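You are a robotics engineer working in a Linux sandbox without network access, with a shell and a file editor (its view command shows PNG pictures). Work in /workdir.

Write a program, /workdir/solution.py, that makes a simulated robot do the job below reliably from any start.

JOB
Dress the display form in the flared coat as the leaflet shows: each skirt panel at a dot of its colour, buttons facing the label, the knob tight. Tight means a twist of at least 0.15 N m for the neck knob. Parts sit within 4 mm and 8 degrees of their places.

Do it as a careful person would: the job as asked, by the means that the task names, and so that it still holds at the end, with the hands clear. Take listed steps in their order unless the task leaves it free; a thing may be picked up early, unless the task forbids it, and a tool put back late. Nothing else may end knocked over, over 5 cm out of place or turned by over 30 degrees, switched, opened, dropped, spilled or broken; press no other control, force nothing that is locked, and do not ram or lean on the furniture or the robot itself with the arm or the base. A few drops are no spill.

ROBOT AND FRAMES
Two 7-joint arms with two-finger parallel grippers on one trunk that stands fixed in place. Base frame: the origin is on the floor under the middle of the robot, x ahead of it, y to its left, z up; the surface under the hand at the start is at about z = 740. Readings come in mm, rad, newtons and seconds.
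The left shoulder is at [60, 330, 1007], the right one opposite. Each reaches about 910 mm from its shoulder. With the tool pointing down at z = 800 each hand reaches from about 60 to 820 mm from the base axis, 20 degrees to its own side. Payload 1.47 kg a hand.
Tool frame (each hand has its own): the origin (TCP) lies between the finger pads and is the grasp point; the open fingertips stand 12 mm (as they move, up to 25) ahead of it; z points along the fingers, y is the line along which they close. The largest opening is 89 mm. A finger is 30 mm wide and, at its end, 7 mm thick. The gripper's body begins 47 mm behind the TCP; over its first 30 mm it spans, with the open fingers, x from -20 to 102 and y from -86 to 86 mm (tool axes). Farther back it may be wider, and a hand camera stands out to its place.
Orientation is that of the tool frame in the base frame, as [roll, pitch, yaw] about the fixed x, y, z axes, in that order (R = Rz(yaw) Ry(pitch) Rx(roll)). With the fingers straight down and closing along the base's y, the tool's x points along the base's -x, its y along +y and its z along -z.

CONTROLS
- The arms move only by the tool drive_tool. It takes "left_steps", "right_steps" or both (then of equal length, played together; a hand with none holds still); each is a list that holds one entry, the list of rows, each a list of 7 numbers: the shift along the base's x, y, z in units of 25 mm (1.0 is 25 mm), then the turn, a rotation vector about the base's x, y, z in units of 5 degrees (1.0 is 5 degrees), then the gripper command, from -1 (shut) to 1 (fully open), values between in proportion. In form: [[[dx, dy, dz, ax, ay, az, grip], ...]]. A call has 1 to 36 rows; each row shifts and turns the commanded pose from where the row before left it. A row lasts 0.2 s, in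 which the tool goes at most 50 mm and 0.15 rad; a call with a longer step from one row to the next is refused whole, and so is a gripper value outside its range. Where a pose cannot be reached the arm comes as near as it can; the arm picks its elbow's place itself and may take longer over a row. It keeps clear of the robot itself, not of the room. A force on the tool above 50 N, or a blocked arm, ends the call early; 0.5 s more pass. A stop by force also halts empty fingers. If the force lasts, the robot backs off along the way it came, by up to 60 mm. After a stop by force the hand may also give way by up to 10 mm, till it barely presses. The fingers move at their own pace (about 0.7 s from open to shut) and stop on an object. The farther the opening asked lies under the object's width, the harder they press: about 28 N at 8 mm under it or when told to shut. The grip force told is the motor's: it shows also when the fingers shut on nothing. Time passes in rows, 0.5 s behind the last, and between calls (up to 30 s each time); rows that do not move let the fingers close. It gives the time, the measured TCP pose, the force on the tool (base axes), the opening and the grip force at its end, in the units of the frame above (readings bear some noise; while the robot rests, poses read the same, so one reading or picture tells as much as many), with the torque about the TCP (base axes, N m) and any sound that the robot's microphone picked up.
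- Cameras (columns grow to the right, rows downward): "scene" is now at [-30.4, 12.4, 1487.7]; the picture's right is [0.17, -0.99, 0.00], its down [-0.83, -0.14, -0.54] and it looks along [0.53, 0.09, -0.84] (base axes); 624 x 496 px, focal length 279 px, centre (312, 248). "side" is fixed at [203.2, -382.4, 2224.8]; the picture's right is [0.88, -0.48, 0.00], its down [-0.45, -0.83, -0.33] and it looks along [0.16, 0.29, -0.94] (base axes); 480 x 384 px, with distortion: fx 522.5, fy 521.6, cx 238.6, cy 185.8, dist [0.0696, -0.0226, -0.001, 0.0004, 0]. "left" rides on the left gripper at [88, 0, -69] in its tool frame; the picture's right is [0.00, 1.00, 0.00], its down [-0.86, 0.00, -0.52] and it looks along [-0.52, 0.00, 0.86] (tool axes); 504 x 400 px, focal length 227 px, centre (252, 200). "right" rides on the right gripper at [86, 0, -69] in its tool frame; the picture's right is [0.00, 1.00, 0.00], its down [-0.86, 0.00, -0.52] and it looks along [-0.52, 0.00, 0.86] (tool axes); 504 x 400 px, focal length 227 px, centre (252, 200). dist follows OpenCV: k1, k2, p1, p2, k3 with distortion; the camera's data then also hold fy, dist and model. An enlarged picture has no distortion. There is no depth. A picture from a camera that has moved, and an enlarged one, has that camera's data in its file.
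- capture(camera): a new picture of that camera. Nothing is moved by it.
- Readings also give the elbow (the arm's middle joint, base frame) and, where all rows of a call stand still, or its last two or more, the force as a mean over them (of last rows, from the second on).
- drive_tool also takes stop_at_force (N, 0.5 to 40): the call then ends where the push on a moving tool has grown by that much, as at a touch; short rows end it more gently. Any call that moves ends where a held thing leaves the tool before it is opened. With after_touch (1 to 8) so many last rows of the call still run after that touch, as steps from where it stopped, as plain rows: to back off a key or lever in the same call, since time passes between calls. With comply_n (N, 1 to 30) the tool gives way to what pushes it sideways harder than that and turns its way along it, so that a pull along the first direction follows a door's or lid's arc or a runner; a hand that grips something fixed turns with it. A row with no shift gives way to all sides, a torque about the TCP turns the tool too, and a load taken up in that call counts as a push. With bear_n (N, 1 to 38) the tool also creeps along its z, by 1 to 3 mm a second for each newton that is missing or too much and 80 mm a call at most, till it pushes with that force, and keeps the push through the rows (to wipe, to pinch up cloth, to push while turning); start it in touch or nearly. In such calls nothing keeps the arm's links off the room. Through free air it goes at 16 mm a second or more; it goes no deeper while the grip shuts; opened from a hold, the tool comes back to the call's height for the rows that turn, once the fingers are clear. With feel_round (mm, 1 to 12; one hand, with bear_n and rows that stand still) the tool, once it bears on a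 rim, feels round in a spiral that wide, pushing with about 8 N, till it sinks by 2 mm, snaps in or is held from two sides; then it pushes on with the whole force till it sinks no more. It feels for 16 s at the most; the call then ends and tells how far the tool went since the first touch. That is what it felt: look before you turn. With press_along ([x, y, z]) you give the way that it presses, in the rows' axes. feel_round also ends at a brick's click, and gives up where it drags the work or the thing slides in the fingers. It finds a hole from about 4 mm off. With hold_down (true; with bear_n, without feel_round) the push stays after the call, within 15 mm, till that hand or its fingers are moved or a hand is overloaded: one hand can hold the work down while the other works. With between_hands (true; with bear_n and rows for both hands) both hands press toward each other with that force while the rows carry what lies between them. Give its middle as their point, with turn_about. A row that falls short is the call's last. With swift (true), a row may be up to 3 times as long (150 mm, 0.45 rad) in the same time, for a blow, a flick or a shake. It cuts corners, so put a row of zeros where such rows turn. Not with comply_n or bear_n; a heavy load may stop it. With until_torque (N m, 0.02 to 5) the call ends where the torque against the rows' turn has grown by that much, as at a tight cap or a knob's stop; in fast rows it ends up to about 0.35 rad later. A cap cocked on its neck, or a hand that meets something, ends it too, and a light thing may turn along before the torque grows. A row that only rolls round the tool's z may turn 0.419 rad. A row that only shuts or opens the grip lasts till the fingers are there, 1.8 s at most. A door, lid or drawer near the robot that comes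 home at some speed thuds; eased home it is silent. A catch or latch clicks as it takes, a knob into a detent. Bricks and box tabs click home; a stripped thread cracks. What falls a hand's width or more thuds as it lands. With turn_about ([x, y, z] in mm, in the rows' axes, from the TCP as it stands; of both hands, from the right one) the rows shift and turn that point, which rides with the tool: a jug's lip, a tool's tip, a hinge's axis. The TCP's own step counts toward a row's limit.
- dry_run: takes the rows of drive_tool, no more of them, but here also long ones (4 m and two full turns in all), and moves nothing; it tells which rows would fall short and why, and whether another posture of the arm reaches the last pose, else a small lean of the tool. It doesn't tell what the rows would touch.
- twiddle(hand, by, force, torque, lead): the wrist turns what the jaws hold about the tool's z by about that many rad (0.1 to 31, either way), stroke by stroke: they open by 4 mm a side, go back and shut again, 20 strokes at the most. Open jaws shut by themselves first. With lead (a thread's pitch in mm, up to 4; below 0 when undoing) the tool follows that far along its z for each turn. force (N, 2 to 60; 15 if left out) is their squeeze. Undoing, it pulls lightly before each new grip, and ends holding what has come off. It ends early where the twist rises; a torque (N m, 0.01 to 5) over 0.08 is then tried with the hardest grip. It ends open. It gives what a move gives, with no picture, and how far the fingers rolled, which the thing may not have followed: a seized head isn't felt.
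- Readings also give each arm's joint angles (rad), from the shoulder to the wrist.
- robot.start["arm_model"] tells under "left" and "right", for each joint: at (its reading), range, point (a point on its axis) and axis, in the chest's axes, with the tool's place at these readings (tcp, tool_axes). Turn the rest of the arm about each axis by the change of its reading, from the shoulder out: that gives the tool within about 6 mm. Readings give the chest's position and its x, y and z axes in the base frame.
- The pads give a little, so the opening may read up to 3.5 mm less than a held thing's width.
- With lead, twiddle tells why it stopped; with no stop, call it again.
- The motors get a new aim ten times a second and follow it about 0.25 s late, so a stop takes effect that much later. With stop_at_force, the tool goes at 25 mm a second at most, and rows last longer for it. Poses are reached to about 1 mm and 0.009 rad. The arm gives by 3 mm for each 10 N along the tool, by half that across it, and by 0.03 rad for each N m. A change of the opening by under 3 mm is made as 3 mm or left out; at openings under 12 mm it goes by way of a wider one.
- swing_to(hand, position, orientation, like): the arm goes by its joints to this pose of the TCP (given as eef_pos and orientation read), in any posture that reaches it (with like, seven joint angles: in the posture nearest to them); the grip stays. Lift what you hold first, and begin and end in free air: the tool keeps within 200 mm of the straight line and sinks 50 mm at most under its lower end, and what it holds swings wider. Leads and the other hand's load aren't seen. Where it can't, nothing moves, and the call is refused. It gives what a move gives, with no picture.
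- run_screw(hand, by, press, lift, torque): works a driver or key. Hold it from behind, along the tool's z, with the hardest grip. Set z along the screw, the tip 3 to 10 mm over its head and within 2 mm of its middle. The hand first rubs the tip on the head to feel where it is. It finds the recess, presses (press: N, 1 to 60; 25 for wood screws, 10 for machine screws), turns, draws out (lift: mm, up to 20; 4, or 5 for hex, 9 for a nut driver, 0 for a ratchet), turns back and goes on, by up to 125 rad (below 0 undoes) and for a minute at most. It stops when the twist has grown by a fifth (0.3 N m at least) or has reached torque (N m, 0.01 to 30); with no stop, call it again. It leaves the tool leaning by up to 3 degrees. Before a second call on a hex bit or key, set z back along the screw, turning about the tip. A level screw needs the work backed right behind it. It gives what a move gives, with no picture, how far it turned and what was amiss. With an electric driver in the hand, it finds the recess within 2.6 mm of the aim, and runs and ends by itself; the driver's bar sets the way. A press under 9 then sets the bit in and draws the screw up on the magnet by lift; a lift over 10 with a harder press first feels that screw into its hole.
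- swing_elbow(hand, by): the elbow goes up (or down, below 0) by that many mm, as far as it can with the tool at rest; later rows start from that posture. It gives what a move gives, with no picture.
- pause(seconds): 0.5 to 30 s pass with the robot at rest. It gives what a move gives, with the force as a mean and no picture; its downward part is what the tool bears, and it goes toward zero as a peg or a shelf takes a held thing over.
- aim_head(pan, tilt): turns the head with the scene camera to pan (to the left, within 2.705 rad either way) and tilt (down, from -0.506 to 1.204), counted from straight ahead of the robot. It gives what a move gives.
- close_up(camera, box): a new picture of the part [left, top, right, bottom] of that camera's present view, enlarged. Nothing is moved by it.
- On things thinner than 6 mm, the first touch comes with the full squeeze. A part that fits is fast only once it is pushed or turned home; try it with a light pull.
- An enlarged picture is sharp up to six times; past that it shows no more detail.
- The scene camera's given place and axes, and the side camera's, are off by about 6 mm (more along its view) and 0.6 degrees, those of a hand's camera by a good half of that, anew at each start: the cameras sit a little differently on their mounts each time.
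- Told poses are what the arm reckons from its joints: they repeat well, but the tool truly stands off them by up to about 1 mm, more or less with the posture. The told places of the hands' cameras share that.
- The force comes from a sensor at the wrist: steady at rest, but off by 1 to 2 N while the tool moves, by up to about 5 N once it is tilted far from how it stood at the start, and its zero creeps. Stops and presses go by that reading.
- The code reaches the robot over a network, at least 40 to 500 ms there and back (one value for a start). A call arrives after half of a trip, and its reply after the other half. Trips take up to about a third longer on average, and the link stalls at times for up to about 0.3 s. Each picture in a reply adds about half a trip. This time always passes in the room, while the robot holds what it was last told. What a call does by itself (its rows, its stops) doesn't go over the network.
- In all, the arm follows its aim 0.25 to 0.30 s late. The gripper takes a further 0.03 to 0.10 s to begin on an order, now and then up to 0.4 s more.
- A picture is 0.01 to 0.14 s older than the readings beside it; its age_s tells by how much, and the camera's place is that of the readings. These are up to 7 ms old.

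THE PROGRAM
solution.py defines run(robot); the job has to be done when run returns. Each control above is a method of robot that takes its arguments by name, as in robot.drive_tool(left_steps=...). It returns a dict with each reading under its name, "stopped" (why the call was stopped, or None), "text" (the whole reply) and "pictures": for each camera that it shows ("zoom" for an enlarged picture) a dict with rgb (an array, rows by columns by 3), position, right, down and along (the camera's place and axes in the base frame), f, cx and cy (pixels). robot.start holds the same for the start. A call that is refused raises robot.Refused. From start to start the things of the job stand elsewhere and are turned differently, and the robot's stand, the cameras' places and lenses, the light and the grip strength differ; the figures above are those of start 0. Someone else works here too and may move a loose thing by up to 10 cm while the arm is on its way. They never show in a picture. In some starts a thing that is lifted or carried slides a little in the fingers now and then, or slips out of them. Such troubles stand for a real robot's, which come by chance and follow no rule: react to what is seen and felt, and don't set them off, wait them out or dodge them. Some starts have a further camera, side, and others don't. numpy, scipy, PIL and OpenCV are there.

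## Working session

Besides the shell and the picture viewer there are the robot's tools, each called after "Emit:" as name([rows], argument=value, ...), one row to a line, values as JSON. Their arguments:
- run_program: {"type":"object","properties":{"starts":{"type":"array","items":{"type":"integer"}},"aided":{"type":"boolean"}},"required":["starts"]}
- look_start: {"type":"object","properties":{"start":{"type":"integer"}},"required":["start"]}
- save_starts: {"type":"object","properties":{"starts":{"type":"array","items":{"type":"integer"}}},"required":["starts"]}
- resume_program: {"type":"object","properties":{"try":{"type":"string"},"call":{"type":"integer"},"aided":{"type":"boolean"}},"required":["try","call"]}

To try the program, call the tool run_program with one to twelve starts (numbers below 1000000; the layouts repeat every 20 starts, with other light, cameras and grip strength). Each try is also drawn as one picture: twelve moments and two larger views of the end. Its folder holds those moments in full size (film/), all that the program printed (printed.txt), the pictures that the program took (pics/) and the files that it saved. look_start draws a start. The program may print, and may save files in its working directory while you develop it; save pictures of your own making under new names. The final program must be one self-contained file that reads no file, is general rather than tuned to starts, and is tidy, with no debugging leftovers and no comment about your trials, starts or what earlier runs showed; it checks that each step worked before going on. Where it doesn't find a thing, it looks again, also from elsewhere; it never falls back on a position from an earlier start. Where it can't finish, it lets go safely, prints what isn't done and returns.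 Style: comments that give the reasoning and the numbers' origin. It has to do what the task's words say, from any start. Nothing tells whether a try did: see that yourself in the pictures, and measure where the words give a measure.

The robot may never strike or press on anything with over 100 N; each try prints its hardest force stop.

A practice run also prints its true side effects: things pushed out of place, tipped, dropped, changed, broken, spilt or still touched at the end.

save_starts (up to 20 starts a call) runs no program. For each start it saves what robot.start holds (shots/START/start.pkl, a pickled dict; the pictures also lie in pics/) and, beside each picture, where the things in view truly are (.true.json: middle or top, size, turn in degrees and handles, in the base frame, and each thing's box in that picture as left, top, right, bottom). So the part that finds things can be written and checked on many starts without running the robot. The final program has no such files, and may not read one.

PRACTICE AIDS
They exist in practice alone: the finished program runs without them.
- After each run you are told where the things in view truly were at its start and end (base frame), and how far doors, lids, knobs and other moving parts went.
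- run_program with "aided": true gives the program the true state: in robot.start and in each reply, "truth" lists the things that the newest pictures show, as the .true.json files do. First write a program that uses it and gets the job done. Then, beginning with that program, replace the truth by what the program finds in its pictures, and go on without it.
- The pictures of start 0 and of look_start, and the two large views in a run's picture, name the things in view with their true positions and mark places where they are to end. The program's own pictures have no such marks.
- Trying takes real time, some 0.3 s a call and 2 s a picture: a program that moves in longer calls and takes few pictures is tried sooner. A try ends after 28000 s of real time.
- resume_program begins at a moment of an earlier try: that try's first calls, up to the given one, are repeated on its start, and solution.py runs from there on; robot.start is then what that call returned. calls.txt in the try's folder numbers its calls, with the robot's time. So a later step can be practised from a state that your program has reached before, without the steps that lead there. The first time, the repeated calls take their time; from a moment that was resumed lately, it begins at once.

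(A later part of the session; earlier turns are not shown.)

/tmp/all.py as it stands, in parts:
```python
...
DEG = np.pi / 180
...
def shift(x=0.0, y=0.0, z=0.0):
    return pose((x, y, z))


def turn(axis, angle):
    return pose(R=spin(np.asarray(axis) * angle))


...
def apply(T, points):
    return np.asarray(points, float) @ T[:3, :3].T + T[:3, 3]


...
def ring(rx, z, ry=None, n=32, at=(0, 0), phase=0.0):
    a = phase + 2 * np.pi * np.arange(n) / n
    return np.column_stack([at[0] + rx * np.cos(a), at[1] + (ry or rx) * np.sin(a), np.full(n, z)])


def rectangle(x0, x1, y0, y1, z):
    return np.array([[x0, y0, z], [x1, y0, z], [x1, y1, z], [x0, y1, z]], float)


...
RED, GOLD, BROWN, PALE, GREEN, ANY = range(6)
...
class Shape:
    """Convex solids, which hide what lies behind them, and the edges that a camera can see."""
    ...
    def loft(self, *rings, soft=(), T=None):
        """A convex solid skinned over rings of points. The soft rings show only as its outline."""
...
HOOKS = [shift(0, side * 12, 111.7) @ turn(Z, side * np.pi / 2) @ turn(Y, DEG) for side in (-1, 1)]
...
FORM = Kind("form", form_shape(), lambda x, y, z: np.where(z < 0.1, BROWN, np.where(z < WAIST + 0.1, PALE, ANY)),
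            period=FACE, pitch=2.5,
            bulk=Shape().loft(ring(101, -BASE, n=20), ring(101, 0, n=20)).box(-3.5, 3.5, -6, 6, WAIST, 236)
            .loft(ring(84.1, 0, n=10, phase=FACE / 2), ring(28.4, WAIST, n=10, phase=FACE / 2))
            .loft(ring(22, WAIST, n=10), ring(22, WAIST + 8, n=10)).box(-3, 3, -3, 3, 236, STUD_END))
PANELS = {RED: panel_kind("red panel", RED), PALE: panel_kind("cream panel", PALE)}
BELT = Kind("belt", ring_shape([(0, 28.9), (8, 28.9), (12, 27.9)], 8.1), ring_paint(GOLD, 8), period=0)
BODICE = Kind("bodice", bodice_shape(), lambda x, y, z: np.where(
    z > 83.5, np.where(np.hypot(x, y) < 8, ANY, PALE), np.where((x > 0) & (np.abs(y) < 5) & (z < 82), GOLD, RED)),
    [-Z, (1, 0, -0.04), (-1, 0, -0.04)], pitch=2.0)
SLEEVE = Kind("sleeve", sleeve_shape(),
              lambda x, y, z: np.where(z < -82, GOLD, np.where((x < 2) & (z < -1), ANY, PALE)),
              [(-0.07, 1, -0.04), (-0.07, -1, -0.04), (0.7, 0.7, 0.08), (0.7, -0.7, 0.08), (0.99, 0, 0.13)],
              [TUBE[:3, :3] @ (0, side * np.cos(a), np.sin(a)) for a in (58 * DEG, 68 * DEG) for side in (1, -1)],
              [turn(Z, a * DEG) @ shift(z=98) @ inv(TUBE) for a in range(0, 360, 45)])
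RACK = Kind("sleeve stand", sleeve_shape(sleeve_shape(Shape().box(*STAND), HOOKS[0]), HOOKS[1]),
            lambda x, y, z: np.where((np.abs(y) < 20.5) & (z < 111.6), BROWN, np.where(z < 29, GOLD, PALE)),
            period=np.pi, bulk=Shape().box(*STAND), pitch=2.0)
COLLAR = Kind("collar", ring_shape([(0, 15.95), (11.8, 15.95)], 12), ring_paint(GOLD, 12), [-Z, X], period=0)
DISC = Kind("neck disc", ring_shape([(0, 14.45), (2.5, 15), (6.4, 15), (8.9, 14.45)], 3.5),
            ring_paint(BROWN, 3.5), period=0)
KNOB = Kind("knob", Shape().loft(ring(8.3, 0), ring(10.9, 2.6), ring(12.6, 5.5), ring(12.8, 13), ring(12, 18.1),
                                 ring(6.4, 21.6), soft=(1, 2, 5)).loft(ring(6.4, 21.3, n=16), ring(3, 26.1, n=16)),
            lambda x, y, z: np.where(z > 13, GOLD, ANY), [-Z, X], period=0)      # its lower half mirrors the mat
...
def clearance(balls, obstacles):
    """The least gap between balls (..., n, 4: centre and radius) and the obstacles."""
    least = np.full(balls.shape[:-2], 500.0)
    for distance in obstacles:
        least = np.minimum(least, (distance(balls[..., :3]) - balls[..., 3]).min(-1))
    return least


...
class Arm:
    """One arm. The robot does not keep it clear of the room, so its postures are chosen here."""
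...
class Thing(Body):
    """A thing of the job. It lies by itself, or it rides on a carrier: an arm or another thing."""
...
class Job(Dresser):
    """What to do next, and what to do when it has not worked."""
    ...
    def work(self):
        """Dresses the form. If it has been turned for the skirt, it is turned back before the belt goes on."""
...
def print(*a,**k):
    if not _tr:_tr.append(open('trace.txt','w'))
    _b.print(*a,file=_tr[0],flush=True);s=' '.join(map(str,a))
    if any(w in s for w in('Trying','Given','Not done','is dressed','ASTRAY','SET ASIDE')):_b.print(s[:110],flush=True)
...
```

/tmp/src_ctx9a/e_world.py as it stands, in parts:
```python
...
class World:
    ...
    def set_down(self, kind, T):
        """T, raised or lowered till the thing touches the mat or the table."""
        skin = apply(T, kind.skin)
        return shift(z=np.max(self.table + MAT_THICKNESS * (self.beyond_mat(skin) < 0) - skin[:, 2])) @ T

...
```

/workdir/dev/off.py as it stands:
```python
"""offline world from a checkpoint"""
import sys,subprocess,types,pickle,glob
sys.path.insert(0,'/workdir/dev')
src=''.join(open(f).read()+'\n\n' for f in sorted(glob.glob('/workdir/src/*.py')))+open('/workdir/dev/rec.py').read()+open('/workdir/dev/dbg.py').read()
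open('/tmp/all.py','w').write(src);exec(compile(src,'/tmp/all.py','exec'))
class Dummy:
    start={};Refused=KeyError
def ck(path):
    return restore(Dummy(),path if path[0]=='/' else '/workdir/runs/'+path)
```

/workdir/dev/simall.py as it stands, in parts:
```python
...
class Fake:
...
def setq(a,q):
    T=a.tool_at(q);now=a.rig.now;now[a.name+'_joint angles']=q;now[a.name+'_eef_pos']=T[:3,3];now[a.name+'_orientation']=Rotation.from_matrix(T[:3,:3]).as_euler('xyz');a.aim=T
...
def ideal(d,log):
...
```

```bash
cd /workdir && cat > dev/simrand.py <<'EOF'
"""ideal-robot run of the whole plan on random layouts"""
exec(open('/workdir/dev/simall.py').read().split("if __name__")[0])
def rjob(seed):
    rng=np.random.default_rng(seed);d=Job(Fake(seed%20));w=d.world
    F=np.array([rng.choice([460,510,560,610,660]),rng.choice([-40,10,60,110,160])],float)
    w.mat=shift(F[0]-20,F[1],749);w.mat_half=np.array([178.5,438.5])
    w.form=Thing(FORM,shift(*F,765)@turn(Z,np.pi));w.things=[w.form];w.faces={RED:range(0,10,2),PALE:range(1,10,2)}
    for c,s in((RED,1),(PALE,-1)):
        for k in range(5):
            K=PANELS[c];R=K.rests[0];dd=-apply(R,(0,0,0))[:2];yaw=s*np.pi/2-np.arctan2(dd[1],dd[0])
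            w.things.append(Thing(K,shift(F[0]-152+66*k,F[1]+s*213,749)@turn(Z,yaw)@R))
    rack=Thing(RACK,shift(F[0]+60,F[1]+365,749));rack.shape=RACK.bulk;w.things+=[rack]+[Thing(SLEEVE,rack.T@h) for h in HOOKS]
    w.clutter=[Shape().loft(ring(95,740,at=(F[0]+325,F[1]+510),n=12),ring(70,815,at=(F[0]+325,F[1]+510),n=12)),
        Shape().loft(rectangle(-8,260,-214,214,0),rectangle(150,260,-214,214,260),T=shift(F[0]+225,F[1]+20,740)@turn(Z,rng.uniform(-10,10)*DEG))]
    info=[]
    for K in (BODICE,BELT,COLLAR,DISC,KNOB):
        while True:
            rest=K.rests[0];p=np.array([rng.uniform(-195,155),rng.uniform(-450,-345)])
            if K is BODICE:
                p[1]=rng.uniform(335,445);u=rng.random()
                if u<.3:
                    rest=K.rests[rng.integers(1,3)]
                    if rng.random()<.5:p=np.array([rng.uniform(-150,120),rng.uniform(500,535)])
                    else:p=np.array([rng.uniform(215,240),rng.uniform(300,400)])
                elif u<.4:p[1]=rng.uniform(475,490)
            elif rng.random()<.06:p=np.array([rng.uniform(-192,-175),rng.uniform(-100,100)])
            T=w.set_down(K,shift(*(F+p),749)@turn(Z,rng.uniform(0,6.283))@rest)
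            hull=np.column_stack([apply(T,K.hull),np.zeros(len(K.hull))])
            if clearance(hull,[t.distance for t in w.things+w.clutter])>(12 if K is BODICE else 18):break
        w.things.append(Thing(K,T));info.append(f'{K.name[:3]}{p.round().astype(int).tolist()}'+('L' if rest is not K.rests[0] else ''))
    for a in w.arms:setq(a,Arm.REST)
    return d,F,info
if __name__=='__main__':
  for n in range(int(sys.argv[1]),int(sys.argv[2])):
    d,F,info=rjob(n);log=[];ideal(d,log);t0=time.time()
    try:d.work()
    except Failed as e:log.append('FAILED '+str(e))
    print(n,F,*info,round(time.time()-t0),*log,flush=True)
EOF
mkdir -p /tmp/sr && cd /tmp/sr && (OMP_NUM_THREADS=1 OPENBLAS_NUM_THREADS=1 nohup nice python3 /workdir/dev/simrand.py 0 200 > /tmp/sr/a.txt 2>&1 &) ; sleep 45; cat /tmp/sr/a.txt | cut -c1-400
```

```text
(no output)
```

Emit:
run_program(starts=[160,162,163,164,166,168,170,171,172,173,174,176])

```text
start 160: the program ran to its end; ended at 1372 s after 667 calls; force stops 0; side effects: none; picture: runs/037_start160/film.png
truly, at the start (base frame, mm): skirt panel middle [358.0, 323.0, 755.0], turned 180.0 degrees; skirt panel middle [424.0, 323.0, 755.0], turned 180.0 degrees; skirt panel middle [490.0, 323.0, 755.0], turned 180.0 degrees; skirt panel middle [556.0, 323.0, 755.0], turned 180.0 degrees; skirt panel middle [622.0, 323.0, 755.0], turned 180.0 degrees; skirt panel middle [358.0, -103.0, 755.0], turned 0.0 degrees; skirt panel middle [424.0, -103.0, 755.0], turned 0.0 degrees; skirt panel middle [490.0, -103.0, 755.0], turned 0.0 degrees; skirt panel middle [556.0, -103.0, 755.0], turned 0.0 degrees; skirt panel middle [622.0, -103.0, 755.0], turned 0.0 degrees; coat sleeve middle [570.0, 507.0, 816.0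], turned 90.0 degrees; coat sleeve middle [570.0, 443.0, 816.0], turned -90.0 degrees; waist belt middle [321.0, -313.0, 754.0], turned -35.0 degrees; coat bodice middle [337.0, 472.0, 799.0], turned 92.0 degrees; stand collar middle [644.0, -308.0, 755.0], turned -28.0 degrees; neck disc middle [530.0, -305.0, 753.0], turned -5.0 degrees
truly, at the end (base frame, mm): skirt panel middle [457.0, 110.0, 830.0], turned -90.0 degrees; skirt panel middle [493.0, 160.0, 830.0], turned -163.0 degrees; skirt panel middle [492.0, 60.0, 830.0], turned -19.0 degrees; skirt panel middle [551.0, 141.0, 830.0], turned 125.0 degrees; skirt panel middle [551.0, 78.0, 830.0], turned 53.0 degrees; skirt panel middle [526.0, 159.0, 830.0], turned 161.0 degrees; skirt panel middle [467.0, 141.0, 830.0], turned -127.0 degrees; skirt panel middle [562.0, 110.0, 830.0], turned 89.0 degrees; skirt panel middle [466.0, 79.0, 830.0], turned -54.0 degrees; skirt panel middle [524.0, 59.0, 830.0], turned 17.0 degrees; coat sleeve middle [510.0, 159.0, 941.0], turned 89.0 degrees; coat sleeve middle [508.0, 60.0, 941.0], turned -91.0 degrees; waist belt middle [509.0, 110.0, 898.0], turned -68.0 degrees; coat bodice middle [509.0, 110.0, 954.0], turned -91.0 degrees; stand collar middle [509.0, 111.0, 993.0], turned 67.0 degrees; neck disc middle [509.0, 110.0, 1008.0], turned 51.0 degrees
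The form is dressed and the knob is tight.

start 162: the program ran to its end; ended at 1359 s after 682 calls; force stops 0; side effects: none; picture: runs/037_start162/film.png
truly, at the start (base frame, mm): skirt panel middle [408.0, 323.0, 755.0], turned 180.0 degrees; skirt panel middle [474.0, 323.0, 755.0], turned 180.0 degrees; skirt panel middle [540.0, 323.0, 755.0], turned 180.0 degrees; skirt panel middle [606.0, 323.0, 755.0], turned 180.0 degrees; skirt panel middle [672.0, 323.0, 755.0], turned 180.0 degrees; skirt panel middle [408.0, -103.0, 755.0], turned 0.0 degrees; skirt panel middle [474.0, -103.0, 755.0], turned 0.0 degrees; skirt panel middle [540.0, -103.0, 755.0], turned 0.0 degrees; skirt panel middle [606.0, -103.0, 755.0], turned 0.0 degrees; skirt panel middle [672.0, -103.0, 755.0], turned 0.0 degrees; coat sleeve middle [620.0, 507.0, 816.0], turned 90.0 degrees; coat sleeve middle [620.0, 443.0, 816.0], turned -90.0 degrees; waist belt middle [582.0, -321.0, 755.0], turned 51.0 degrees; coat bodice middle [500.0, 464.0, 799.0], turned -34.0 degrees; stand collar middle [352.0, -191.0, 752.0], turned 8.0 degrees; neck disc middle [366.0, -259.0, 753.0], turned -15.0 degrees
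truly, at the end (base frame, mm): skirt panel middle [508.0, 108.0, 830.0], turned -90.0 degrees; skirt panel middle [544.0, 58.0, 830.0], turned -18.0 degrees; skirt panel middle [603.0, 139.0, 830.0], turned 126.0 degrees; skirt panel middle [603.0, 78.0, 830.0], turned 54.0 degrees; skirt panel middle [544.0, 158.0, 830.0], turned -162.0 degrees; skirt panel middle [577.0, 159.0, 830.0], turned 162.0 degrees; skirt panel middle [518.0, 139.0, 830.0], turned -126.0 degrees; skirt panel middle [613.0, 109.0, 830.0], turned 90.0 degrees; skirt panel middle [577.0, 58.0, 830.0], turned 18.0 degrees; skirt panel middle [518.0, 78.0, 830.0], turned -54.0 degrees; coat sleeve middle [562.0, 157.0, 941.0], turned 89.0 degrees; coat sleeve middle [560.0, 58.0, 941.0], turned -91.0 degrees; waist belt middle [561.0, 108.0, 898.0], turned 113.0 degrees; coat bodice middle [561.0, 108.0, 954.0], turned -91.0 degrees; stand collar middle [561.0, 107.0, 993.0], turned 57.0 degrees; neck disc middle [561.0, 107.0, 1008.0], turned 40.0 degrees
Looking again: the knob has gone astray.
The form is dressed and the knob is tight.

start 163: the program ran to its end; ended at 1470 s after 689 calls; force stops 0; side effects: none; picture: runs/037_start163/film.png
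truly, at the start (base frame, mm): skirt panel middle [458.0, 273.0, 755.0], turned 180.0 degrees; skirt panel middle [524.0, 273.0, 755.0], turned 180.0 degrees; skirt panel middle [590.0, 273.0, 755.0], turned 180.0 degrees; skirt panel middle [656.0, 273.0, 755.0], turned 180.0 degrees; skirt panel middle [722.0, 273.0, 755.0], turned 180.0 degrees; skirt panel middle [458.0, -153.0, 755.0], turned 0.0 degrees; skirt panel middle [524.0, -153.0, 755.0], turned 0.0 degrees; skirt panel middle [590.0, -153.0, 755.0], turned 0.0 degrees; skirt panel middle [656.0, -153.0, 755.0], turned 0.0 degrees; skirt panel middle [722.0, -153.0, 755.0], turned 0.0 degrees; coat sleeve middle [670.0, 457.0, 816.0], turned 90.0 degrees; coat sleeve middle [670.0, 393.0, 816.0], turned -90.0 degrees; waist belt middle [721.0, -362.0, 755.0], turned -166.0 degrees; coat bodice middle [536.0, 574.0, 767.0], turned -40.0 degrees; stand collar middle [458.0, -331.0, 755.0], turned 104.0 degrees; neck disc middle [481.0, -386.0, 751.0], turned -91.0 degrees
truly, at the end (base frame, mm): skirt panel middle [653.0, 29.0, 830.0], turned 54.0 degrees; skirt panel middle [559.0, 60.0, 830.0], turned -90.0 degrees; skirt panel middle [594.0, 10.0, 830.0], turned -18.0 degrees; skirt panel middle [654.0, 91.0, 830.0], turned 126.0 degrees; skirt panel middle [594.0, 109.0, 830.0], turned -162.0 degrees; skirt panel middle [664.0, 60.0, 830.0], turned 90.0 degrees; skirt panel middle [627.0, 109.0, 830.0], turned 162.0 degrees; skirt panel middle [569.0, 91.0, 830.0], turned -126.0 degrees; skirt panel middle [568.0, 29.0, 830.0], turned -54.0 degrees; skirt panel middle [628.0, 10.0, 830.0], turned 18.0 degrees; coat sleeve middle [613.0, 109.0, 941.0], turned 90.0 degrees; coat sleeve middle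 [611.0, 10.0, 941.0], turned -90.0 degrees; waist belt middle [612.0, 60.0, 898.0], turned -101.0 degrees; coat bodice middle [612.0, 59.0, 954.0], turned -90.0 degrees; stand collar middle [611.0, 59.0, 993.0], turned 68.0 degrees; neck disc middle [611.0, 60.0, 1008.0], turned 22.0 degrees
The form is dressed and the knob is tight.

start 164: the program ran to its end; ended at 1273 s after 649 calls; force stops 0; side effects: none; picture: runs/037_start164/film.png
truly, at the start (base frame, mm): skirt panel middle [458.0, 223.0, 755.0], turned 180.0 degrees; skirt panel middle [524.0, 223.0, 755.0], turned 180.0 degrees; skirt panel middle [590.0, 223.0, 755.0], turned 180.0 degrees; skirt panel middle [656.0, 223.0, 755.0], turned 180.0 degrees; skirt panel middle [722.0, 223.0, 755.0], turned 180.0 degrees; skirt panel middle [458.0, -203.0, 755.0], turned 0.0 degrees; skirt panel middle [524.0, -203.0, 755.0], turned 0.0 degrees; skirt panel middle [590.0, -203.0, 755.0], turned 0.0 degrees; skirt panel middle [656.0, -203.0, 755.0], turned 0.0 degrees; skirt panel middle [722.0, -203.0, 755.0], turned 0.0 degrees; coat sleeve middle [670.0, 407.0, 816.0], turned 90.0 degrees; coat sleeve middle [670.0, 343.0, 816.0], turned -90.0 degrees; waist belt middle [535.0, -373.0, 755.0], turned -143.0 degrees; coat bodice middle [505.0, 405.0, 799.0], turned 14.0 degrees; stand collar middle [669.0, -420.0, 755.0], turned -151.0 degrees; neck disc middle [613.0, -415.0, 753.0], turned -169.0 degrees
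truly, at the end (base frame, mm): skirt panel middle [625.0, -4.0, 830.0], turned 54.0 degrees; skirt panel middle [566.0, -23.0, 830.0], turned -18.0 degrees; skirt panel middle [624.0, 58.0, 830.0], turned 126.0 degrees; skirt panel middle [529.0, 27.0, 830.0], turned -90.0 degrees; skirt panel middle [565.0, 76.0, 830.0], turned -162.0 degrees; skirt panel middle [540.0, -4.0, 830.0], turned -54.0 degrees; skirt panel middle [598.0, -24.0, 830.0], turned 18.0 degrees; skirt panel middle [598.0, 77.0, 830.0], turned 162.0 degrees; skirt panel middle [539.0, 58.0, 830.0], turned -126.0 degrees; skirt panel middle [634.0, 27.0, 830.0], turned 90.0 degrees; coat sleeve middle [583.0, 77.0, 941.0], turned 90.0 degrees; coat sleeve middle [582.0, -22.0, 941.0], turned -90.0 degrees; waist belt middle [582.0, 26.0, 898.0], turned -86.0 degrees; coat bodice middle [582.0, 27.0, 954.0], turned -90.0 degrees; stand collar middle [582.0, 28.0, 993.0], turned -57.0 degrees; neck disc middle [582.0, 27.0, 1008.0], turned -109.0 degrees
The form is dressed and the knob is tight.

start 166: the program ran to its end; ended at 1503 s after 771 calls; force stops 0; side effects: none; picture: runs/037_start166/film.png
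truly, at the start (base frame, mm): skirt panel middle [458.0, 273.0, 755.0], turned 180.0 degrees; skirt panel middle [524.0, 273.0, 755.0], turned 180.0 degrees; skirt panel middle [590.0, 273.0, 755.0], turned 180.0 degrees; skirt panel middle [656.0, 273.0, 755.0], turned 180.0 degrees; skirt panel middle [722.0, 273.0, 755.0], turned 180.0 degrees; skirt panel middle [458.0, -153.0, 755.0], turned 0.0 degrees; skirt panel middle [524.0, -153.0, 755.0], turned 0.0 degrees; skirt panel middle [590.0, -153.0, 755.0], turned 0.0 degrees; skirt panel middle [656.0, -153.0, 755.0], turned 0.0 degrees; skirt panel middle [722.0, -153.0, 755.0], turned 0.0 degrees; coat sleeve middle [670.0, 457.0, 816.0], turned 90.0 degrees; coat sleeve middle [670.0, 393.0, 816.0], turned -90.0 degrees; waist belt middle [450.0, -318.0, 755.0], turned -7.0 degrees; coat bodice middle [511.0, 583.0, 767.0], turned -158.0 degrees; stand collar middle [567.0, -330.0, 755.0], turned -147.0 degrees; neck disc middle [645.0, -300.0, 753.0], turned -90.0 degrees
truly, at the end (base frame, mm): skirt panel middle [652.0, 28.0, 830.0], turned 54.0 degrees; skirt panel middle [652.0, 90.0, 830.0], turned 126.0 degrees; skirt panel middle [593.0, 10.0, 830.0], turned -18.0 degrees; skirt panel middle [557.0, 60.0, 830.0], turned -90.0 degrees; skirt panel middle [594.0, 110.0, 830.0], turned -162.0 degrees; skirt panel middle [626.0, 10.0, 830.0], turned 18.0 degrees; skirt panel middle [626.0, 110.0, 830.0], turned 162.0 degrees; skirt panel middle [567.0, 29.0, 830.0], turned -54.0 degrees; skirt panel middle [662.0, 60.0, 830.0], turned 90.0 degrees; skirt panel middle [567.0, 91.0, 830.0], turned -126.0 degrees; coat sleeve middle [610.0, 109.0, 941.0], turned 90.0 degrees; coat sleeve middle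 [609.0, 11.0, 941.0], turned -90.0 degrees; waist belt middle [611.0, 60.0, 898.0], turned -11.0 degrees; coat bodice middle [609.0, 60.0, 954.0], turned -90.0 degrees; stand collar middle [609.0, 59.0, 993.0], turned -94.0 degrees; neck disc middle [609.0, 60.0, 1008.0], turned -65.0 degrees
Looking again: the sleeve has gone astray.
Looking again: the knob has gone astray.
The form is dressed and the knob is tight.

start 168: the program ran to its end; ended at 1162 s after 566 calls; force stops 0; side effects: none; picture: runs/037_start168/film.png
truly, at the start (base frame, mm): skirt panel middle [308.0, 173.0, 755.0], turned 180.0 degrees; skirt panel middle [374.0, 173.0, 755.0], turned 180.0 degrees; skirt panel middle [440.0, 173.0, 755.0], turned 180.0 degrees; skirt panel middle [506.0, 173.0, 755.0], turned 180.0 degrees; skirt panel middle [572.0, 173.0, 755.0], turned 180.0 degrees; skirt panel middle [308.0, -253.0, 755.0], turned 0.0 degrees; skirt panel middle [374.0, -253.0, 755.0], turned 0.0 degrees; skirt panel middle [440.0, -253.0, 755.0], turned 0.0 degrees; skirt panel middle [506.0, -253.0, 755.0], turned 0.0 degrees; skirt panel middle [572.0, -253.0, 755.0], turned 0.0 degrees; coat sleeve middle [520.0, 357.0, 816.0], turned 90.0 degrees; coat sleeve middle [520.0, 293.0, 816.0], turned -90.0 degrees; waist belt middle [349.0, -474.0, 755.0], turned 165.0 degrees; coat bodice middle [609.0, 300.0, 799.0], turned -165.0 degrees; stand collar middle [465.0, -397.0, 755.0], turned -134.0 degrees; neck disc middle [498.0, -467.0, 753.0], turned -78.0 degrees
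truly, at the end (base frame, mm): skirt panel middle [503.0, -70.0, 830.0], turned 54.0 degrees; skirt panel middle [407.0, -39.0, 830.0], turned -90.0 degrees; skirt panel middle [444.0, 10.0, 830.0], turned -162.0 degrees; skirt panel middle [503.0, -9.0, 830.0], turned 126.0 degrees; skirt panel middle [445.0, -90.0, 830.0], turned -18.0 degrees; skirt panel middle [476.0, 10.0, 830.0], turned 162.0 degrees; skirt panel middle [418.0, -70.0, 830.0], turned -54.0 degrees; skirt panel middle [477.0, -90.0, 830.0], turned 18.0 degrees; skirt panel middle [417.0, -9.0, 830.0], turned -126.0 degrees; skirt panel middle [513.0, -40.0, 830.0], turned 90.0 degrees; coat sleeve middle [461.0, 10.0, 941.0], turned 90.0 degrees; coat sleeve middle [461.0, -89.0, 941.0], turned -90.0 degrees; waist belt middle [460.0, -40.0, 898.0], turned 165.0 degrees; coat bodice middle [461.0, -40.0, 954.0], turned -90.0 degrees; stand collar middle [462.0, -40.0, 993.0], turned -79.0 degrees; neck disc middle [461.0, -40.0, 1008.0], turned -19.0 degrees
The form is dressed and the knob is tight.

start 170: the program ran to its end; ended at 1458 s after 699 calls; force stops 0; side effects: none; picture: runs/037_start170/film.png
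truly, at the start (base frame, mm): skirt panel middle [408.0, 373.0, 755.0], turned 180.0 degrees; skirt panel middle [474.0, 373.0, 755.0], turned 180.0 degrees; skirt panel middle [540.0, 373.0, 755.0], turned 180.0 degrees; skirt panel middle [606.0, 373.0, 755.0], turned 180.0 degrees; skirt panel middle [672.0, 373.0, 755.0], turned 180.0 degrees; skirt panel middle [408.0, -53.0, 755.0], turned 0.0 degrees; skirt panel middle [474.0, -53.0, 755.0], turned 0.0 degrees; skirt panel middle [540.0, -53.0, 755.0], turned 0.0 degrees; skirt panel middle [606.0, -53.0, 755.0], turned 0.0 degrees; skirt panel middle [672.0, -53.0, 755.0], turned 0.0 degrees; coat sleeve middle [620.0, 557.0, 816.0], turned 90.0 degrees; coat sleeve middle [620.0, 493.0, 816.0], turned -90.0 degrees; waist belt middle [564.0, -286.0, 754.0], turned 52.0 degrees; coat bodice middle [454.0, 582.0, 799.0], turned -168.0 degrees; stand collar middle [401.0, -219.0, 755.0], turned -61.0 degrees; neck disc middle [565.0, -196.0, 753.0], turned -105.0 degrees
truly, at the end (base frame, mm): skirt panel middle [507.0, 159.0, 830.0], turned -90.0 degrees; skirt panel middle [543.0, 109.0, 830.0], turned -18.0 degrees; skirt panel middle [602.0, 128.0, 830.0], turned 54.0 degrees; skirt panel middle [602.0, 191.0, 830.0], turned 126.0 degrees; skirt panel middle [543.0, 210.0, 830.0], turned -162.0 degrees; skirt panel middle [576.0, 109.0, 830.0], turned 18.0 degrees; skirt panel middle [518.0, 129.0, 830.0], turned -54.0 degrees; skirt panel middle [612.0, 160.0, 830.0], turned 90.0 degrees; skirt panel middle [576.0, 210.0, 830.0], turned 162.0 degrees; skirt panel middle [517.0, 191.0, 830.0], turned -126.0 degrees; coat sleeve middle [562.0, 209.0, 941.0], turned 89.0 degrees; coat sleeve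 middle [559.0, 110.0, 941.0], turned -91.0 degrees; waist belt middle [560.0, 160.0, 898.0], turned 145.0 degrees; coat bodice middle [560.0, 160.0, 954.0], turned -91.0 degrees; stand collar middle [561.0, 159.0, 993.0], turned -35.0 degrees; neck disc middle [560.0, 160.0, 1008.0], turned -72.0 degrees
Looking again: the knob has gone astray.
The form is dressed and the knob is tight.

start 171: the program ran to its end; ended at 1306 s after 660 calls; force stops 0; side effects: none; picture: runs/037_start171/film.png
truly, at the start (base frame, mm): skirt panel middle [358.0, 373.0, 755.0], turned 180.0 degrees; skirt panel middle [424.0, 373.0, 755.0], turned 180.0 degrees; skirt panel middle [490.0, 373.0, 755.0], turned 180.0 degrees; skirt panel middle [556.0, 373.0, 755.0], turned 180.0 degrees; skirt panel middle [622.0, 373.0, 755.0], turned 180.0 degrees; skirt panel middle [358.0, -53.0, 755.0], turned 0.0 degrees; skirt panel middle [424.0, -53.0, 755.0], turned 0.0 degrees; skirt panel middle [490.0, -53.0, 755.0], turned 0.0 degrees; skirt panel middle [556.0, -53.0, 755.0], turned 0.0 degrees; skirt panel middle [622.0, -53.0, 755.0], turned 0.0 degrees; coat sleeve middle [570.0, 557.0, 816.0], turned 90.0 degrees; coat sleeve middle [570.0, 493.0, 816.0], turned -90.0 degrees; waist belt middle [567.0, -272.0, 755.0], turned -162.0 degrees; coat bodice middle [418.0, 592.0, 799.0], turned -42.0 degrees; stand collar middle [416.0, -252.0, 755.0], turned 48.0 degrees; neck disc middle [326.0, -219.0, 753.0], turned 22.0 degrees
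truly, at the end (base frame, mm): skirt panel middle [493.0, 210.0, 830.0], turned -162.0 degrees; skirt panel middle [493.0, 109.0, 830.0], turned -18.0 degrees; skirt panel middle [457.0, 159.0, 830.0], turned -90.0 degrees; skirt panel middle [552.0, 191.0, 830.0], turned 126.0 degrees; skirt panel middle [553.0, 129.0, 830.0], turned 54.0 degrees; skirt panel middle [526.0, 210.0, 830.0], turned 162.0 degrees; skirt panel middle [467.0, 190.0, 830.0], turned -126.0 degrees; skirt panel middle [562.0, 160.0, 830.0], turned 90.0 degrees; skirt panel middle [526.0, 110.0, 830.0], turned 18.0 degrees; skirt panel middle [467.0, 128.0, 830.0], turned -54.0 degrees; coat sleeve middle [510.0, 209.0, 941.0], turned 90.0 degrees; coat sleeve middle [511.0, 110.0, 941.0], turned -90.0 degrees; waist belt middle [509.0, 161.0, 898.0], turned -101.0 degrees; coat bodice middle [510.0, 160.0, 954.0], turned -90.0 degrees; stand collar middle [511.0, 160.0, 993.0], turned 15.0 degrees; neck disc middle [510.0, 160.0, 1008.0], turned 82.0 degrees
The form is dressed and the knob is tight.

start 172: the program ran to its end; ended at 1547 s after 640 calls; force stops 0; side effects: none; picture: runs/037_start172/film.png
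truly, at the start (base frame, mm): skirt panel middle [358.0, 173.0, 755.0], turned 180.0 degrees; skirt panel middle [424.0, 173.0, 755.0], turned 180.0 degrees; skirt panel middle [490.0, 173.0, 755.0], turned 180.0 degrees; skirt panel middle [556.0, 173.0, 755.0], turned 180.0 degrees; skirt panel middle [622.0, 173.0, 755.0], turned 180.0 degrees; skirt panel middle [358.0, -253.0, 755.0], turned 0.0 degrees; skirt panel middle [424.0, -253.0, 755.0], turned 0.0 degrees; skirt panel middle [490.0, -253.0, 755.0], turned 0.0 degrees; skirt panel middle [556.0, -253.0, 755.0], turned 0.0 degrees; skirt panel middle [622.0, -253.0, 755.0], turned 0.0 degrees; coat sleeve middle [570.0, 357.0, 816.0], turned 90.0 degrees; coat sleeve middle [570.0, 293.0, 816.0], turned -90.0 degrees; waist belt middle [315.0, -400.0, 755.0], turned -109.0 degrees; coat bodice middle [459.0, 336.0, 799.0], turned -175.0 degrees; stand collar middle [624.0, -478.0, 755.0], turned 19.0 degrees; neck disc middle [356.0, -478.0, 753.0], turned 0.0 degrees
truly, at the end (base frame, mm): skirt panel middle [459.0, -39.0, 830.0], turned -90.0 degrees; skirt panel middle [496.0, 11.0, 830.0], turned -162.0 degrees; skirt panel middle [494.0, -89.0, 830.0], turned -18.0 degrees; skirt panel middle [553.0, -8.0, 830.0], turned 126.0 degrees; skirt panel middle [553.0, -70.0, 830.0], turned 54.0 degrees; skirt panel middle [528.0, 10.0, 830.0], turned 162.0 degrees; skirt panel middle [469.0, -70.0, 830.0], turned -54.0 degrees; skirt panel middle [528.0, -89.0, 830.0], turned 18.0 degrees; skirt panel middle [469.0, -8.0, 830.0], turned -126.0 degrees; skirt panel middle [563.0, -40.0, 830.0], turned 90.0 degrees; coat sleeve middle [513.0, 10.0, 941.0], turned 89.0 degrees; coat sleeve middle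 [510.0, -89.0, 941.0], turned -91.0 degrees; waist belt middle [511.0, -39.0, 898.0], turned -139.0 degrees; coat bodice middle [511.0, -39.0, 954.0], turned -91.0 degrees; stand collar middle [512.0, -39.0, 993.0], turned 77.0 degrees; neck disc middle [511.0, -39.0, 1008.0], turned -29.0 degrees
The form is dressed and the knob is tight.

start 173: the program ran to its end; ended at 1218 s after 592 calls; force stops 0; side effects: none; picture: runs/037_start173/film.png
truly, at the start (base frame, mm): skirt panel middle [308.0, 173.0, 755.0], turned 180.0 degrees; skirt panel middle [374.0, 173.0, 755.0], turned 180.0 degrees; skirt panel middle [440.0, 173.0, 755.0], turned 180.0 degrees; skirt panel middle [506.0, 173.0, 755.0], turned 180.0 degrees; skirt panel middle [572.0, 173.0, 755.0], turned 180.0 degrees; skirt panel middle [308.0, -253.0, 755.0], turned 0.0 degrees; skirt panel middle [374.0, -253.0, 755.0], turned 0.0 degrees; skirt panel middle [440.0, -253.0, 755.0], turned 0.0 degrees; skirt panel middle [506.0, -253.0, 755.0], turned 0.0 degrees; skirt panel middle [572.0, -253.0, 755.0], turned 0.0 degrees; coat sleeve middle [520.0, 357.0, 816.0], turned 90.0 degrees; coat sleeve middle [520.0, 293.0, 816.0], turned -90.0 degrees; waist belt middle [356.0, -457.0, 755.0], turned 75.0 degrees; coat bodice middle [457.0, 489.0, 767.0], turned 175.0 degrees; stand collar middle [265.0, -463.0, 755.0], turned 114.0 degrees; neck disc middle [428.0, -447.0, 753.0], turned 171.0 degrees
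truly, at the end (base frame, mm): skirt panel middle [408.0, -39.0, 830.0], turned -90.0 degrees; skirt panel middle [445.0, 10.0, 830.0], turned -162.0 degrees; skirt panel middle [503.0, -9.0, 830.0], turned 126.0 degrees; skirt panel middle [444.0, -90.0, 830.0], turned -18.0 degrees; skirt panel middle [503.0, -71.0, 830.0], turned 54.0 degrees; skirt panel middle [477.0, 10.0, 830.0], turned 162.0 degrees; skirt panel middle [418.0, -70.0, 830.0], turned -54.0 degrees; skirt panel middle [418.0, -8.0, 830.0], turned -126.0 degrees; skirt panel middle [476.0, -90.0, 830.0], turned 18.0 degrees; skirt panel middle [513.0, -40.0, 830.0], turned 90.0 degrees; coat sleeve middle [461.0, 10.0, 941.0], turned 90.0 degrees; coat sleeve middle [461.0, -89.0, 941.0], turned -90.0 degrees; waist belt middle [461.0, -40.0, 898.0], turned 108.0 degrees; coat bodice middle [460.0, -40.0, 954.0], turned -90.0 degrees; stand collar middle [461.0, -40.0, 993.0], turned 50.0 degrees; neck disc middle [461.0, -40.0, 1008.0], turned -68.0 degrees
The form is dressed and the knob is tight.

start 174: the program ran to its end; ended at 1832 s after 703 calls; force stops 0; side effects: none; picture: runs/037_start174/film.png
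truly, at the start (base frame, mm): skirt panel middle [408.0, 223.0, 755.0], turned 180.0 degrees; skirt panel middle [474.0, 223.0, 755.0], turned 180.0 degrees; skirt panel middle [540.0, 223.0, 755.0], turned 180.0 degrees; skirt panel middle [606.0, 223.0, 755.0], turned 180.0 degrees; skirt panel middle [672.0, 223.0, 755.0], turned 180.0 degrees; skirt panel middle [408.0, -203.0, 755.0], turned 0.0 degrees; skirt panel middle [474.0, -203.0, 755.0], turned 0.0 degrees; skirt panel middle [540.0, -203.0, 755.0], turned 0.0 degrees; skirt panel middle [606.0, -203.0, 755.0], turned 0.0 degrees; skirt panel middle [672.0, -203.0, 755.0], turned 0.0 degrees; coat sleeve middle [620.0, 407.0, 816.0], turned 90.0 degrees; coat sleeve middle [620.0, 343.0, 816.0], turned -90.0 degrees; waist belt middle [458.0, -369.0, 755.0], turned 61.0 degrees; coat bodice middle [706.0, 442.0, 799.0], turned 79.0 degrees; stand collar middle [379.0, -369.0, 755.0], turned -78.0 degrees; neck disc middle [650.0, -412.0, 753.0], turned 68.0 degrees
truly, at the end (base frame, mm): skirt panel middle [508.0, 10.0, 830.0], turned -91.0 degrees; skirt panel middle [603.0, -22.0, 830.0], turned 53.0 degrees; skirt panel middle [544.0, -39.0, 830.0], turned -19.0 degrees; skirt panel middle [603.0, 41.0, 830.0], turned 125.0 degrees; skirt panel middle [546.0, 61.0, 830.0], turned -163.0 degrees; skirt panel middle [576.0, -40.0, 830.0], turned 17.0 degrees; skirt panel middle [614.0, 10.0, 830.0], turned 90.0 degrees; skirt panel middle [578.0, 60.0, 830.0], turned 161.0 degrees; skirt panel middle [519.0, -20.0, 830.0], turned -55.0 degrees; skirt panel middle [519.0, 42.0, 830.0], turned -127.0 degrees; coat sleeve middle [563.0, 60.0, 941.0], turned 88.0 degrees; coat sleeve middle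 [560.0, -39.0, 941.0], turned -92.0 degrees; waist belt middle [562.0, 10.0, 898.0], turned 63.0 degrees; coat bodice middle [562.0, 10.0, 954.0], turned -92.0 degrees; stand collar middle [562.0, 10.0, 993.0], turned -166.0 degrees; neck disc middle [561.0, 10.0, 1008.0], turned 90.0 degrees
Looking again: the knob has gone astray.
The form is dressed and the knob is tight.

start 176: the program ran to its end; ended at 1402 s after 658 calls; force stops 0; side effects: none; picture: runs/037_start176/film.png
truly, at the start (base frame, mm): skirt panel middle [458.0, 323.0, 755.0], turned 180.0 degrees; skirt panel middle [524.0, 323.0, 755.0], turned 180.0 degrees; skirt panel middle [590.0, 323.0, 755.0], turned 180.0 degrees; skirt panel middle [656.0, 323.0, 755.0], turned 180.0 degrees; skirt panel middle [722.0, 323.0, 755.0], turned 180.0 degrees; skirt panel middle [458.0, -103.0, 755.0], turned 0.0 degrees; skirt panel middle [524.0, -103.0, 755.0], turned 0.0 degrees; skirt panel middle [590.0, -103.0, 755.0], turned 0.0 degrees; skirt panel middle [656.0, -103.0, 755.0], turned 0.0 degrees; skirt panel middle [722.0, -103.0, 755.0], turned 0.0 degrees; coat sleeve middle [670.0, 507.0, 816.0], turned 90.0 degrees; coat sleeve middle [670.0, 443.0, 816.0], turned -90.0 degrees; waist belt middle [463.0, -283.0, 755.0], turned 51.0 degrees; coat bodice middle [600.0, 474.0, 799.0], turned -61.0 degrees; stand collar middle [544.0, -278.0, 755.0], turned -167.0 degrees; neck disc middle [703.0, -318.0, 753.0], turned -34.0 degrees
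truly, at the end (base frame, mm): skirt panel middle [558.0, 109.0, 830.0], turned -91.0 degrees; skirt panel middle [593.0, 59.0, 830.0], turned -19.0 degrees; skirt panel middle [653.0, 139.0, 830.0], turned 125.0 degrees; skirt panel middle [653.0, 77.0, 830.0], turned 53.0 degrees; skirt panel middle [595.0, 159.0, 830.0], turned -163.0 degrees; skirt panel middle [663.0, 108.0, 830.0], turned 89.0 degrees; skirt panel middle [568.0, 140.0, 830.0], turned -127.0 degrees; skirt panel middle [627.0, 159.0, 830.0], turned 161.0 degrees; skirt panel middle [568.0, 78.0, 830.0], turned -55.0 degrees; skirt panel middle [626.0, 58.0, 830.0], turned 17.0 degrees; coat sleeve middle [611.0, 158.0, 941.0], turned 89.0 degrees; coat sleeve middle [609.0, 60.0, 941.0], turned -91.0 degrees; waist belt middle [610.0, 108.0, 898.0], turned 49.0 degrees; coat bodice middle [610.0, 109.0, 954.0], turned -91.0 degrees; stand collar middle [610.0, 109.0, 993.0], turned 136.0 degrees; neck disc middle [610.0, 109.0, 1008.0], turned -4.0 degrees
The form is dressed and the knob is tight.
```

```bash
cd /workdir; ls runs/037_start162 runs/037_start162/film; ls runs/037_start162/pics | tail -8; ls runs/037_start162/pics | wc -l; for n in 162 166 170 174; do echo == $n; cat runs/037_start$n/printed.txt; grep -n twiddle runs/037_start$n/calls.txt | tr '\n' ' '; echo; done; cut -c1-420 /tmp/sr/a.txt | wc -l; grep -c FAILED /tmp/sr/a.txt
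```

```text
runs/037_start162:
calls.txt
film
film.png
pics
printed.txt
solution.py

runs/037_start162/film:
00_0s.png
01_34s.png
02_113s.png
03_161s.png
04_231s.png
05_330s.png
06_413s.png
07_573s.png
08_803s.png
09_992s.png
10_1161s.png
11_1359s.png
726_zoom.json
726_zoom.png
728_zoom.json
728_zoom.png
733_zoom.json
733_zoom.png
736_zoom.json
736_zoom.png
490
== 162
Looking again: the knob has gone astray.
The form is dressed and the knob is tight.
655:655 1232.0 s twiddle 659:659 1295.1 s twiddle 663:663 1340.0 s twiddle 
== 166
Looking again: the sleeve has gone astray.
Looking again: the knob has gone astray.
The form is dressed and the knob is tight.
741:741 1373.3 s twiddle 745:745 1434.9 s twiddle 749:749 1480.9 s twiddle 
== 170
Looking again: the knob has gone astray.
The form is dressed and the knob is tight.
674:674 1329.5 s twiddle 678:678 1392.3 s twiddle 682:682 1437.2 s twiddle 
== 174
Looking again: the knob has gone astray.
The form is dressed and the knob is tight.
666:666 1550.1 s twiddle 670:670 1614.4 s twiddle 674:674 1689.9 s twiddle 678:678 1754.5 s twiddle 682:682 1796.2 s twiddle 
33
1
```

```bash
cd /workdir && for n in 162 166 170 174; do echo == $n; awk '{printf "%s:%s:%s ", $1,$2,substr($4,1,5)}' runs/037_start$n/calls.txt | tr ' ' '\n' | tail -85 | tr '\n' ' '; echo; ls runs/037_start$n/pics/*.png | tail -50 | xargs -n1 basename | sed 's/.png//' | tr '\n' ' '; echo; done; cat dev/mont.py
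```

```text
== 162
595:1064.2:close 596:1070.2:swing 597:1070.3:close 598:1072.6:drive 599:1074.6:drive 600:1075.7:drive 601:1077.3:drive 602:1083.9:swing 603:1085.5:swing 604:1087.8:swing 605:1090.0:drive 606:1092.9:swing 607:1096.2:swing 608:1098.8:swing 609:1100.2:swing 610:1100.3:close 611:1100.5:close 612:1102.5:drive 613:1104.8:drive 614:1106.0:drive 615:1107.5:drive 616:1108.6:drive 617:1110.3:swing 618:1112.4:swing 619:1115.4:swing 620:1118.1:swing 621:1120.6:swing 622:1122.3:swing 623:1123.9:swing 624:1125.4:swing 625:1125.5:close 626:1128.9:swing 627:1129.0:close 628:1136.7:swing 629:1138.3:swing 630:1140.6:swing 631:1143.0:swing 632:1145.9:swing 633:1148.4:swing 634:1151.6:swing 635:1153.0:swing 636:1153.2:close 637:1153.3:close 638:1155.3:drive 639:1157.6:drive 640:1158.6:drive 641:1161.1:drive 642:1161.2:close 643:1161.3:close 644:1163.7:swing 645:1164.9:swing 646:1165.9:swing 647:1166.0:close 648:1166.2:close 649:1168.3:drive 650:1168.4:close 651:1168.6:close 652:1171.7:drive 653:1171.8:close 654:1172.0:close 655:1232.0:twidd 656:1232.1:close 657:1232.3:close 658:1234.4:drive 659:1295.1:twidd 660:1295.2:close 661:1295.4:close 662:1297.3:drive 663:1340.0:twidd 664:1340.1:close 665:1340.3:close 666:1342.1:drive 667:1343.5:drive 668:1343.7:close 669:1343.9:close 670:1346.8:swing 671:1346.9:close 672:1349.5:swing 673:1351.2:swing 674:1352.9:swing 675:1354.3:swing 676:1354.4:close 677:1356.8:swing 678:1358.3:swing 679:1358.4:close 
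591_zoom 596_zoom 599_zoom 600_zoom 603_zoom 604_zoom 606_zoom 607_zoom 610_zoom 611_zoom 615_zoom 620_zoom 623_zoom 624_zoom 626_zoom 627_zoom 629_zoom 630_zoom 633_zoom 634_zoom 641_zoom 642_zoom 647_zoom 648_zoom 650_zoom 663_zoom 664_zoom 679_zoom 681_zoom 690_zoom 691_zoom 697_zoom 698_zoom 702_zoom 703_zoom 705_zoom 706_zoom 708_zoom 709_zoom 712_zoom 713_zoom 716_zoom 717_zoom 721_zoom 722_zoom 725_zoom 726_zoom 728_zoom 733_zoom 736_zoom 
== 166
681:1222.0:close 682:1222.1:close 683:1223.7:drive 684:1225.4:drive 685:1225.5:close 686:1225.6:close 687:1231.3:drive 688:1232.6:swing 689:1234.1:swing 690:1234.2:close 691:1234.3:close 692:1236.7:swing 693:1236.8:close 694:1239.1:swing 695:1239.2:close 696:1242.6:swing 697:1242.7:close 698:1252.8:swing 699:1253.7:swing 700:1253.8:close 701:1253.9:close 702:1255.9:drive 703:1258.1:drive 704:1259.1:drive 705:1261.8:drive 706:1261.8:close 707:1262.0:close 708:1265.4:swing 709:1265.5:close 710:1265.6:close 711:1267.9:drive 712:1269.8:drive 713:1270.8:drive 714:1272.4:drive 715:1278.1:swing 716:1279.5:swing 717:1281.3:drive 718:1284.2:swing 719:1286.7:swing 720:1290.0:swing 721:1291.4:swing 722:1291.5:close 723:1291.6:close 724:1293.5:drive 725:1295.8:drive 726:1297.5:drive 727:1300.2:drive 728:1300.2:close 729:1300.3:close 730:1303.0:swing 731:1305.0:swing 732:1306.8:swing 733:1306.8:close 734:1307.0:close 735:1308.9:drive 736:1309.0:close 737:1309.1:close 738:1312.2:drive 739:1312.3:close 740:1312.4:close 741:1373.3:twidd 742:1373.4:close 743:1373.5:close 744:1375.3:drive 745:1434.9:twidd 746:1435.0:close 747:1435.1:close 748:1436.9:drive 749:1480.9:twidd 750:1480.9:close 751:1481.1:close 752:1482.8:drive 753:1484.2:drive 754:1484.3:close 755:1484.4:close 756:1488.2:swing 757:1488.3:close 758:1490.9:swing 759:1493.6:swing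 760:1496.3:swing 761:1498.7:swing 762:1498.8:close 763:1501.4:swing 764:1503.0:swing 765:1503.1:close 
711_zoom 712_zoom 714_zoom 715_zoom 718_zoom 719_zoom 723_zoom 724_zoom 729_zoom 730_zoom 733_zoom 734_zoom 736_zoom 737_zoom 739_zoom 740_zoom 743_zoom 744_zoom 749_zoom 750_zoom 752_zoom 754_zoom 756_zoom 759_zoom 760_zoom 765_zoom 766_zoom 768_zoom 769_zoom 781_zoom 782_zoom 788_zoom 789_zoom 793_zoom 794_zoom 796_zoom 797_zoom 799_zoom 800_zoom 803_zoom 804_zoom 807_zoom 808_zoom 812_zoom 813_zoom 816_zoom 817_zoom 819_zoom 824_zoom 827_zoom 
== 170
614:1162.9:close 615:1165.0:drive 616:1167.3:drive 617:1168.4:drive 618:1171.0:drive 619:1171.1:close 620:1171.4:close 621:1174.9:swing 622:1175.0:close 623:1175.3:close 624:1177.8:drive 625:1179.9:drive 626:1181.0:drive 627:1182.8:drive 628:1185.6:swing 629:1188.3:swing 630:1189.6:drive 631:1193.3:swing 632:1196.7:swing 633:1198.9:swing 634:1199.1:close 635:1199.4:close 636:1202.4:swing 637:1204.6:swing 638:1206.8:swing 639:1209.0:swing 640:1211.6:swing 641:1213.2:swing 642:1215.6:swing 643:1218.1:swing 644:1218.3:close 645:1221.2:swing 646:1221.4:close 647:1224.5:swing 648:1224.7:close 649:1230.6:swing 650:1232.3:swing 651:1234.6:swing 652:1236.4:swing 653:1239.1:swing 654:1241.7:swing 655:1242.7:swing 656:1242.9:close 657:1243.2:close 658:1245.3:drive 659:1248.4:drive 660:1250.2:drive 661:1252.7:drive 662:1252.9:close 663:1253.2:close 664:1255.7:swing 665:1257.9:swing 666:1258.1:close 667:1258.4:close 668:1260.6:drive 669:1260.8:close 670:1261.1:close 671:1264.4:drive 672:1264.6:close 673:1264.9:close 674:1329.5:twidd 675:1329.7:close 676:1330.0:close 677:1331.9:drive 678:1392.3:twidd 679:1392.5:close 680:1392.8:close 681:1394.9:drive 682:1437.2:twidd 683:1437.4:close 684:1437.7:close 685:1439.6:drive 686:1441.1:drive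 687:1441.3:close 688:1441.6:close 689:1444.0:swing 690:1444.2:close 691:1446.8:swing 692:1448.5:swing 693:1450.8:swing 694:1453.2:swing 695:1453.4:close 696:1455.2:swing 697:1457.5:swing 698:1457.7:close 
624_zoom 626_zoom 627_zoom 629_zoom 632_zoom 633_zoom 640_zoom 641_zoom 646_zoom 647_zoom 650_zoom 651_zoom 653_zoom 654_zoom 656_zoom 657_zoom 660_zoom 661_zoom 665_zoom 666_zoom 672_zoom 673_zoom 675_zoom 676_zoom 687_zoom 688_zoom 697_zoom 699_zoom 701_zoom 710_zoom 711_zoom 716_zoom 717_zoom 720_zoom 721_zoom 723_zoom 724_zoom 726_zoom 727_zoom 730_zoom 731_zoom 734_zoom 735_zoom 739_zoom 740_zoom 743_zoom 744_zoom 746_zoom 751_zoom 754_zoom 
== 174
617:1402.7:swing 618:1403.2:close 619:1403.9:close 620:1407.7:drive 621:1408.2:close 622:1409.0:close 623:1413.0:drive 624:1413.6:close 625:1414.4:close 626:1416.5:drive 627:1417.0:close 628:1417.8:close 629:1420.2:drive 630:1420.7:close 631:1421.4:close 632:1427.2:drive 633:1427.7:close 634:1428.5:close 635:1430.7:drive 636:1432.7:drive 637:1433.2:close 638:1434.0:close 639:1437.3:drive 640:1439.1:swing 641:1444.3:swing 642:1444.9:close 643:1445.7:close 644:1449.7:swing 645:1450.2:close 646:1453.2:swing 647:1453.8:close 648:1456.4:swing 649:1456.9:close 650:1465.2:swing 651:1465.7:close 652:1466.5:close 653:1469.2:drive 654:1471.8:drive 655:1473.5:drive 656:1476.3:drive 657:1476.8:close 658:1479.5:swing 659:1481.5:swing 660:1482.0:close 661:1482.8:close 662:1485.3:drive 663:1485.9:close 664:1489.1:drive 665:1489.6:close 666:1550.1:twidd 667:1550.6:close 668:1551.3:close 669:1554.0:drive 670:1614.4:twidd 671:1614.9:close 672:1615.7:close 673:1618.4:drive 674:1689.9:twidd 675:1690.4:close 676:1691.2:close 677:1693.9:drive 678:1754.5:twidd 679:1755.0:close 680:1755.8:close 681:1758.4:drive 682:1796.2:twidd 683:1796.7:close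 684:1798.6:drive 685:1800.5:drive 686:1801.0:close 687:1801.7:close 688:1805.7:swing 689:1809.0:swing 690:1812.3:swing 691:1814.2:swing 692:1816.1:swing 693:1816.7:close 694:1818.7:swing 695:1820.5:swing 696:1823.2:swing 697:1825.8:swing 698:1826.3:close 699:1829.2:swing 700:1830.9:swing 701:1831.4:close 
654_zoom 655_zoom 657_zoom 658_zoom 661_zoom 662_zoom 666_zoom 667_zoom 672_zoom 673_zoom 676_zoom 677_zoom 679_zoom 680_zoom 682_zoom 683_zoom 685_zoom 686_zoom 689_zoom 690_zoom 692_zoom 693_zoom 696_zoom 697_zoom 701_zoom 702_zoom 704_zoom 706_zoom 708_zoom 710_zoom 711_zoom 716_zoom 719_zoom 720_zoom 722_zoom 724_zoom 727_zoom 728_zoom 731_zoom 732_zoom 736_zoom 737_zoom 740_zoom 741_zoom 745_zoom 748_zoom 749_zoom 755_zoom 760_zoom 763_zoom 
import sys
from PIL import Image, ImageDraw
# mont.py out cols scale files...
out=sys.argv[1];c=int(sys.argv[2]);s=float(sys.argv[3]);fs=sys.argv[4:]
ims=[Image.open(f).convert('RGB') for f in fs]
ims=[i.resize((int(i.width*s),int(i.height*s)),Image.LANCZOS) for i in ims]
w=max(i.width for i in ims);h=max(i.height for i in ims)
W=Image.new('RGB',(w*c,h*((len(ims)+c-1)//c)))
for k,i in enumerate(ims):
    ImageDraw.Draw(i).text((3,3),fs[k].split('/')[-1],fill=(0,255,255))
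    W.paste(i,((k%c)*w,(k//c)*h))
W.save(out)
```

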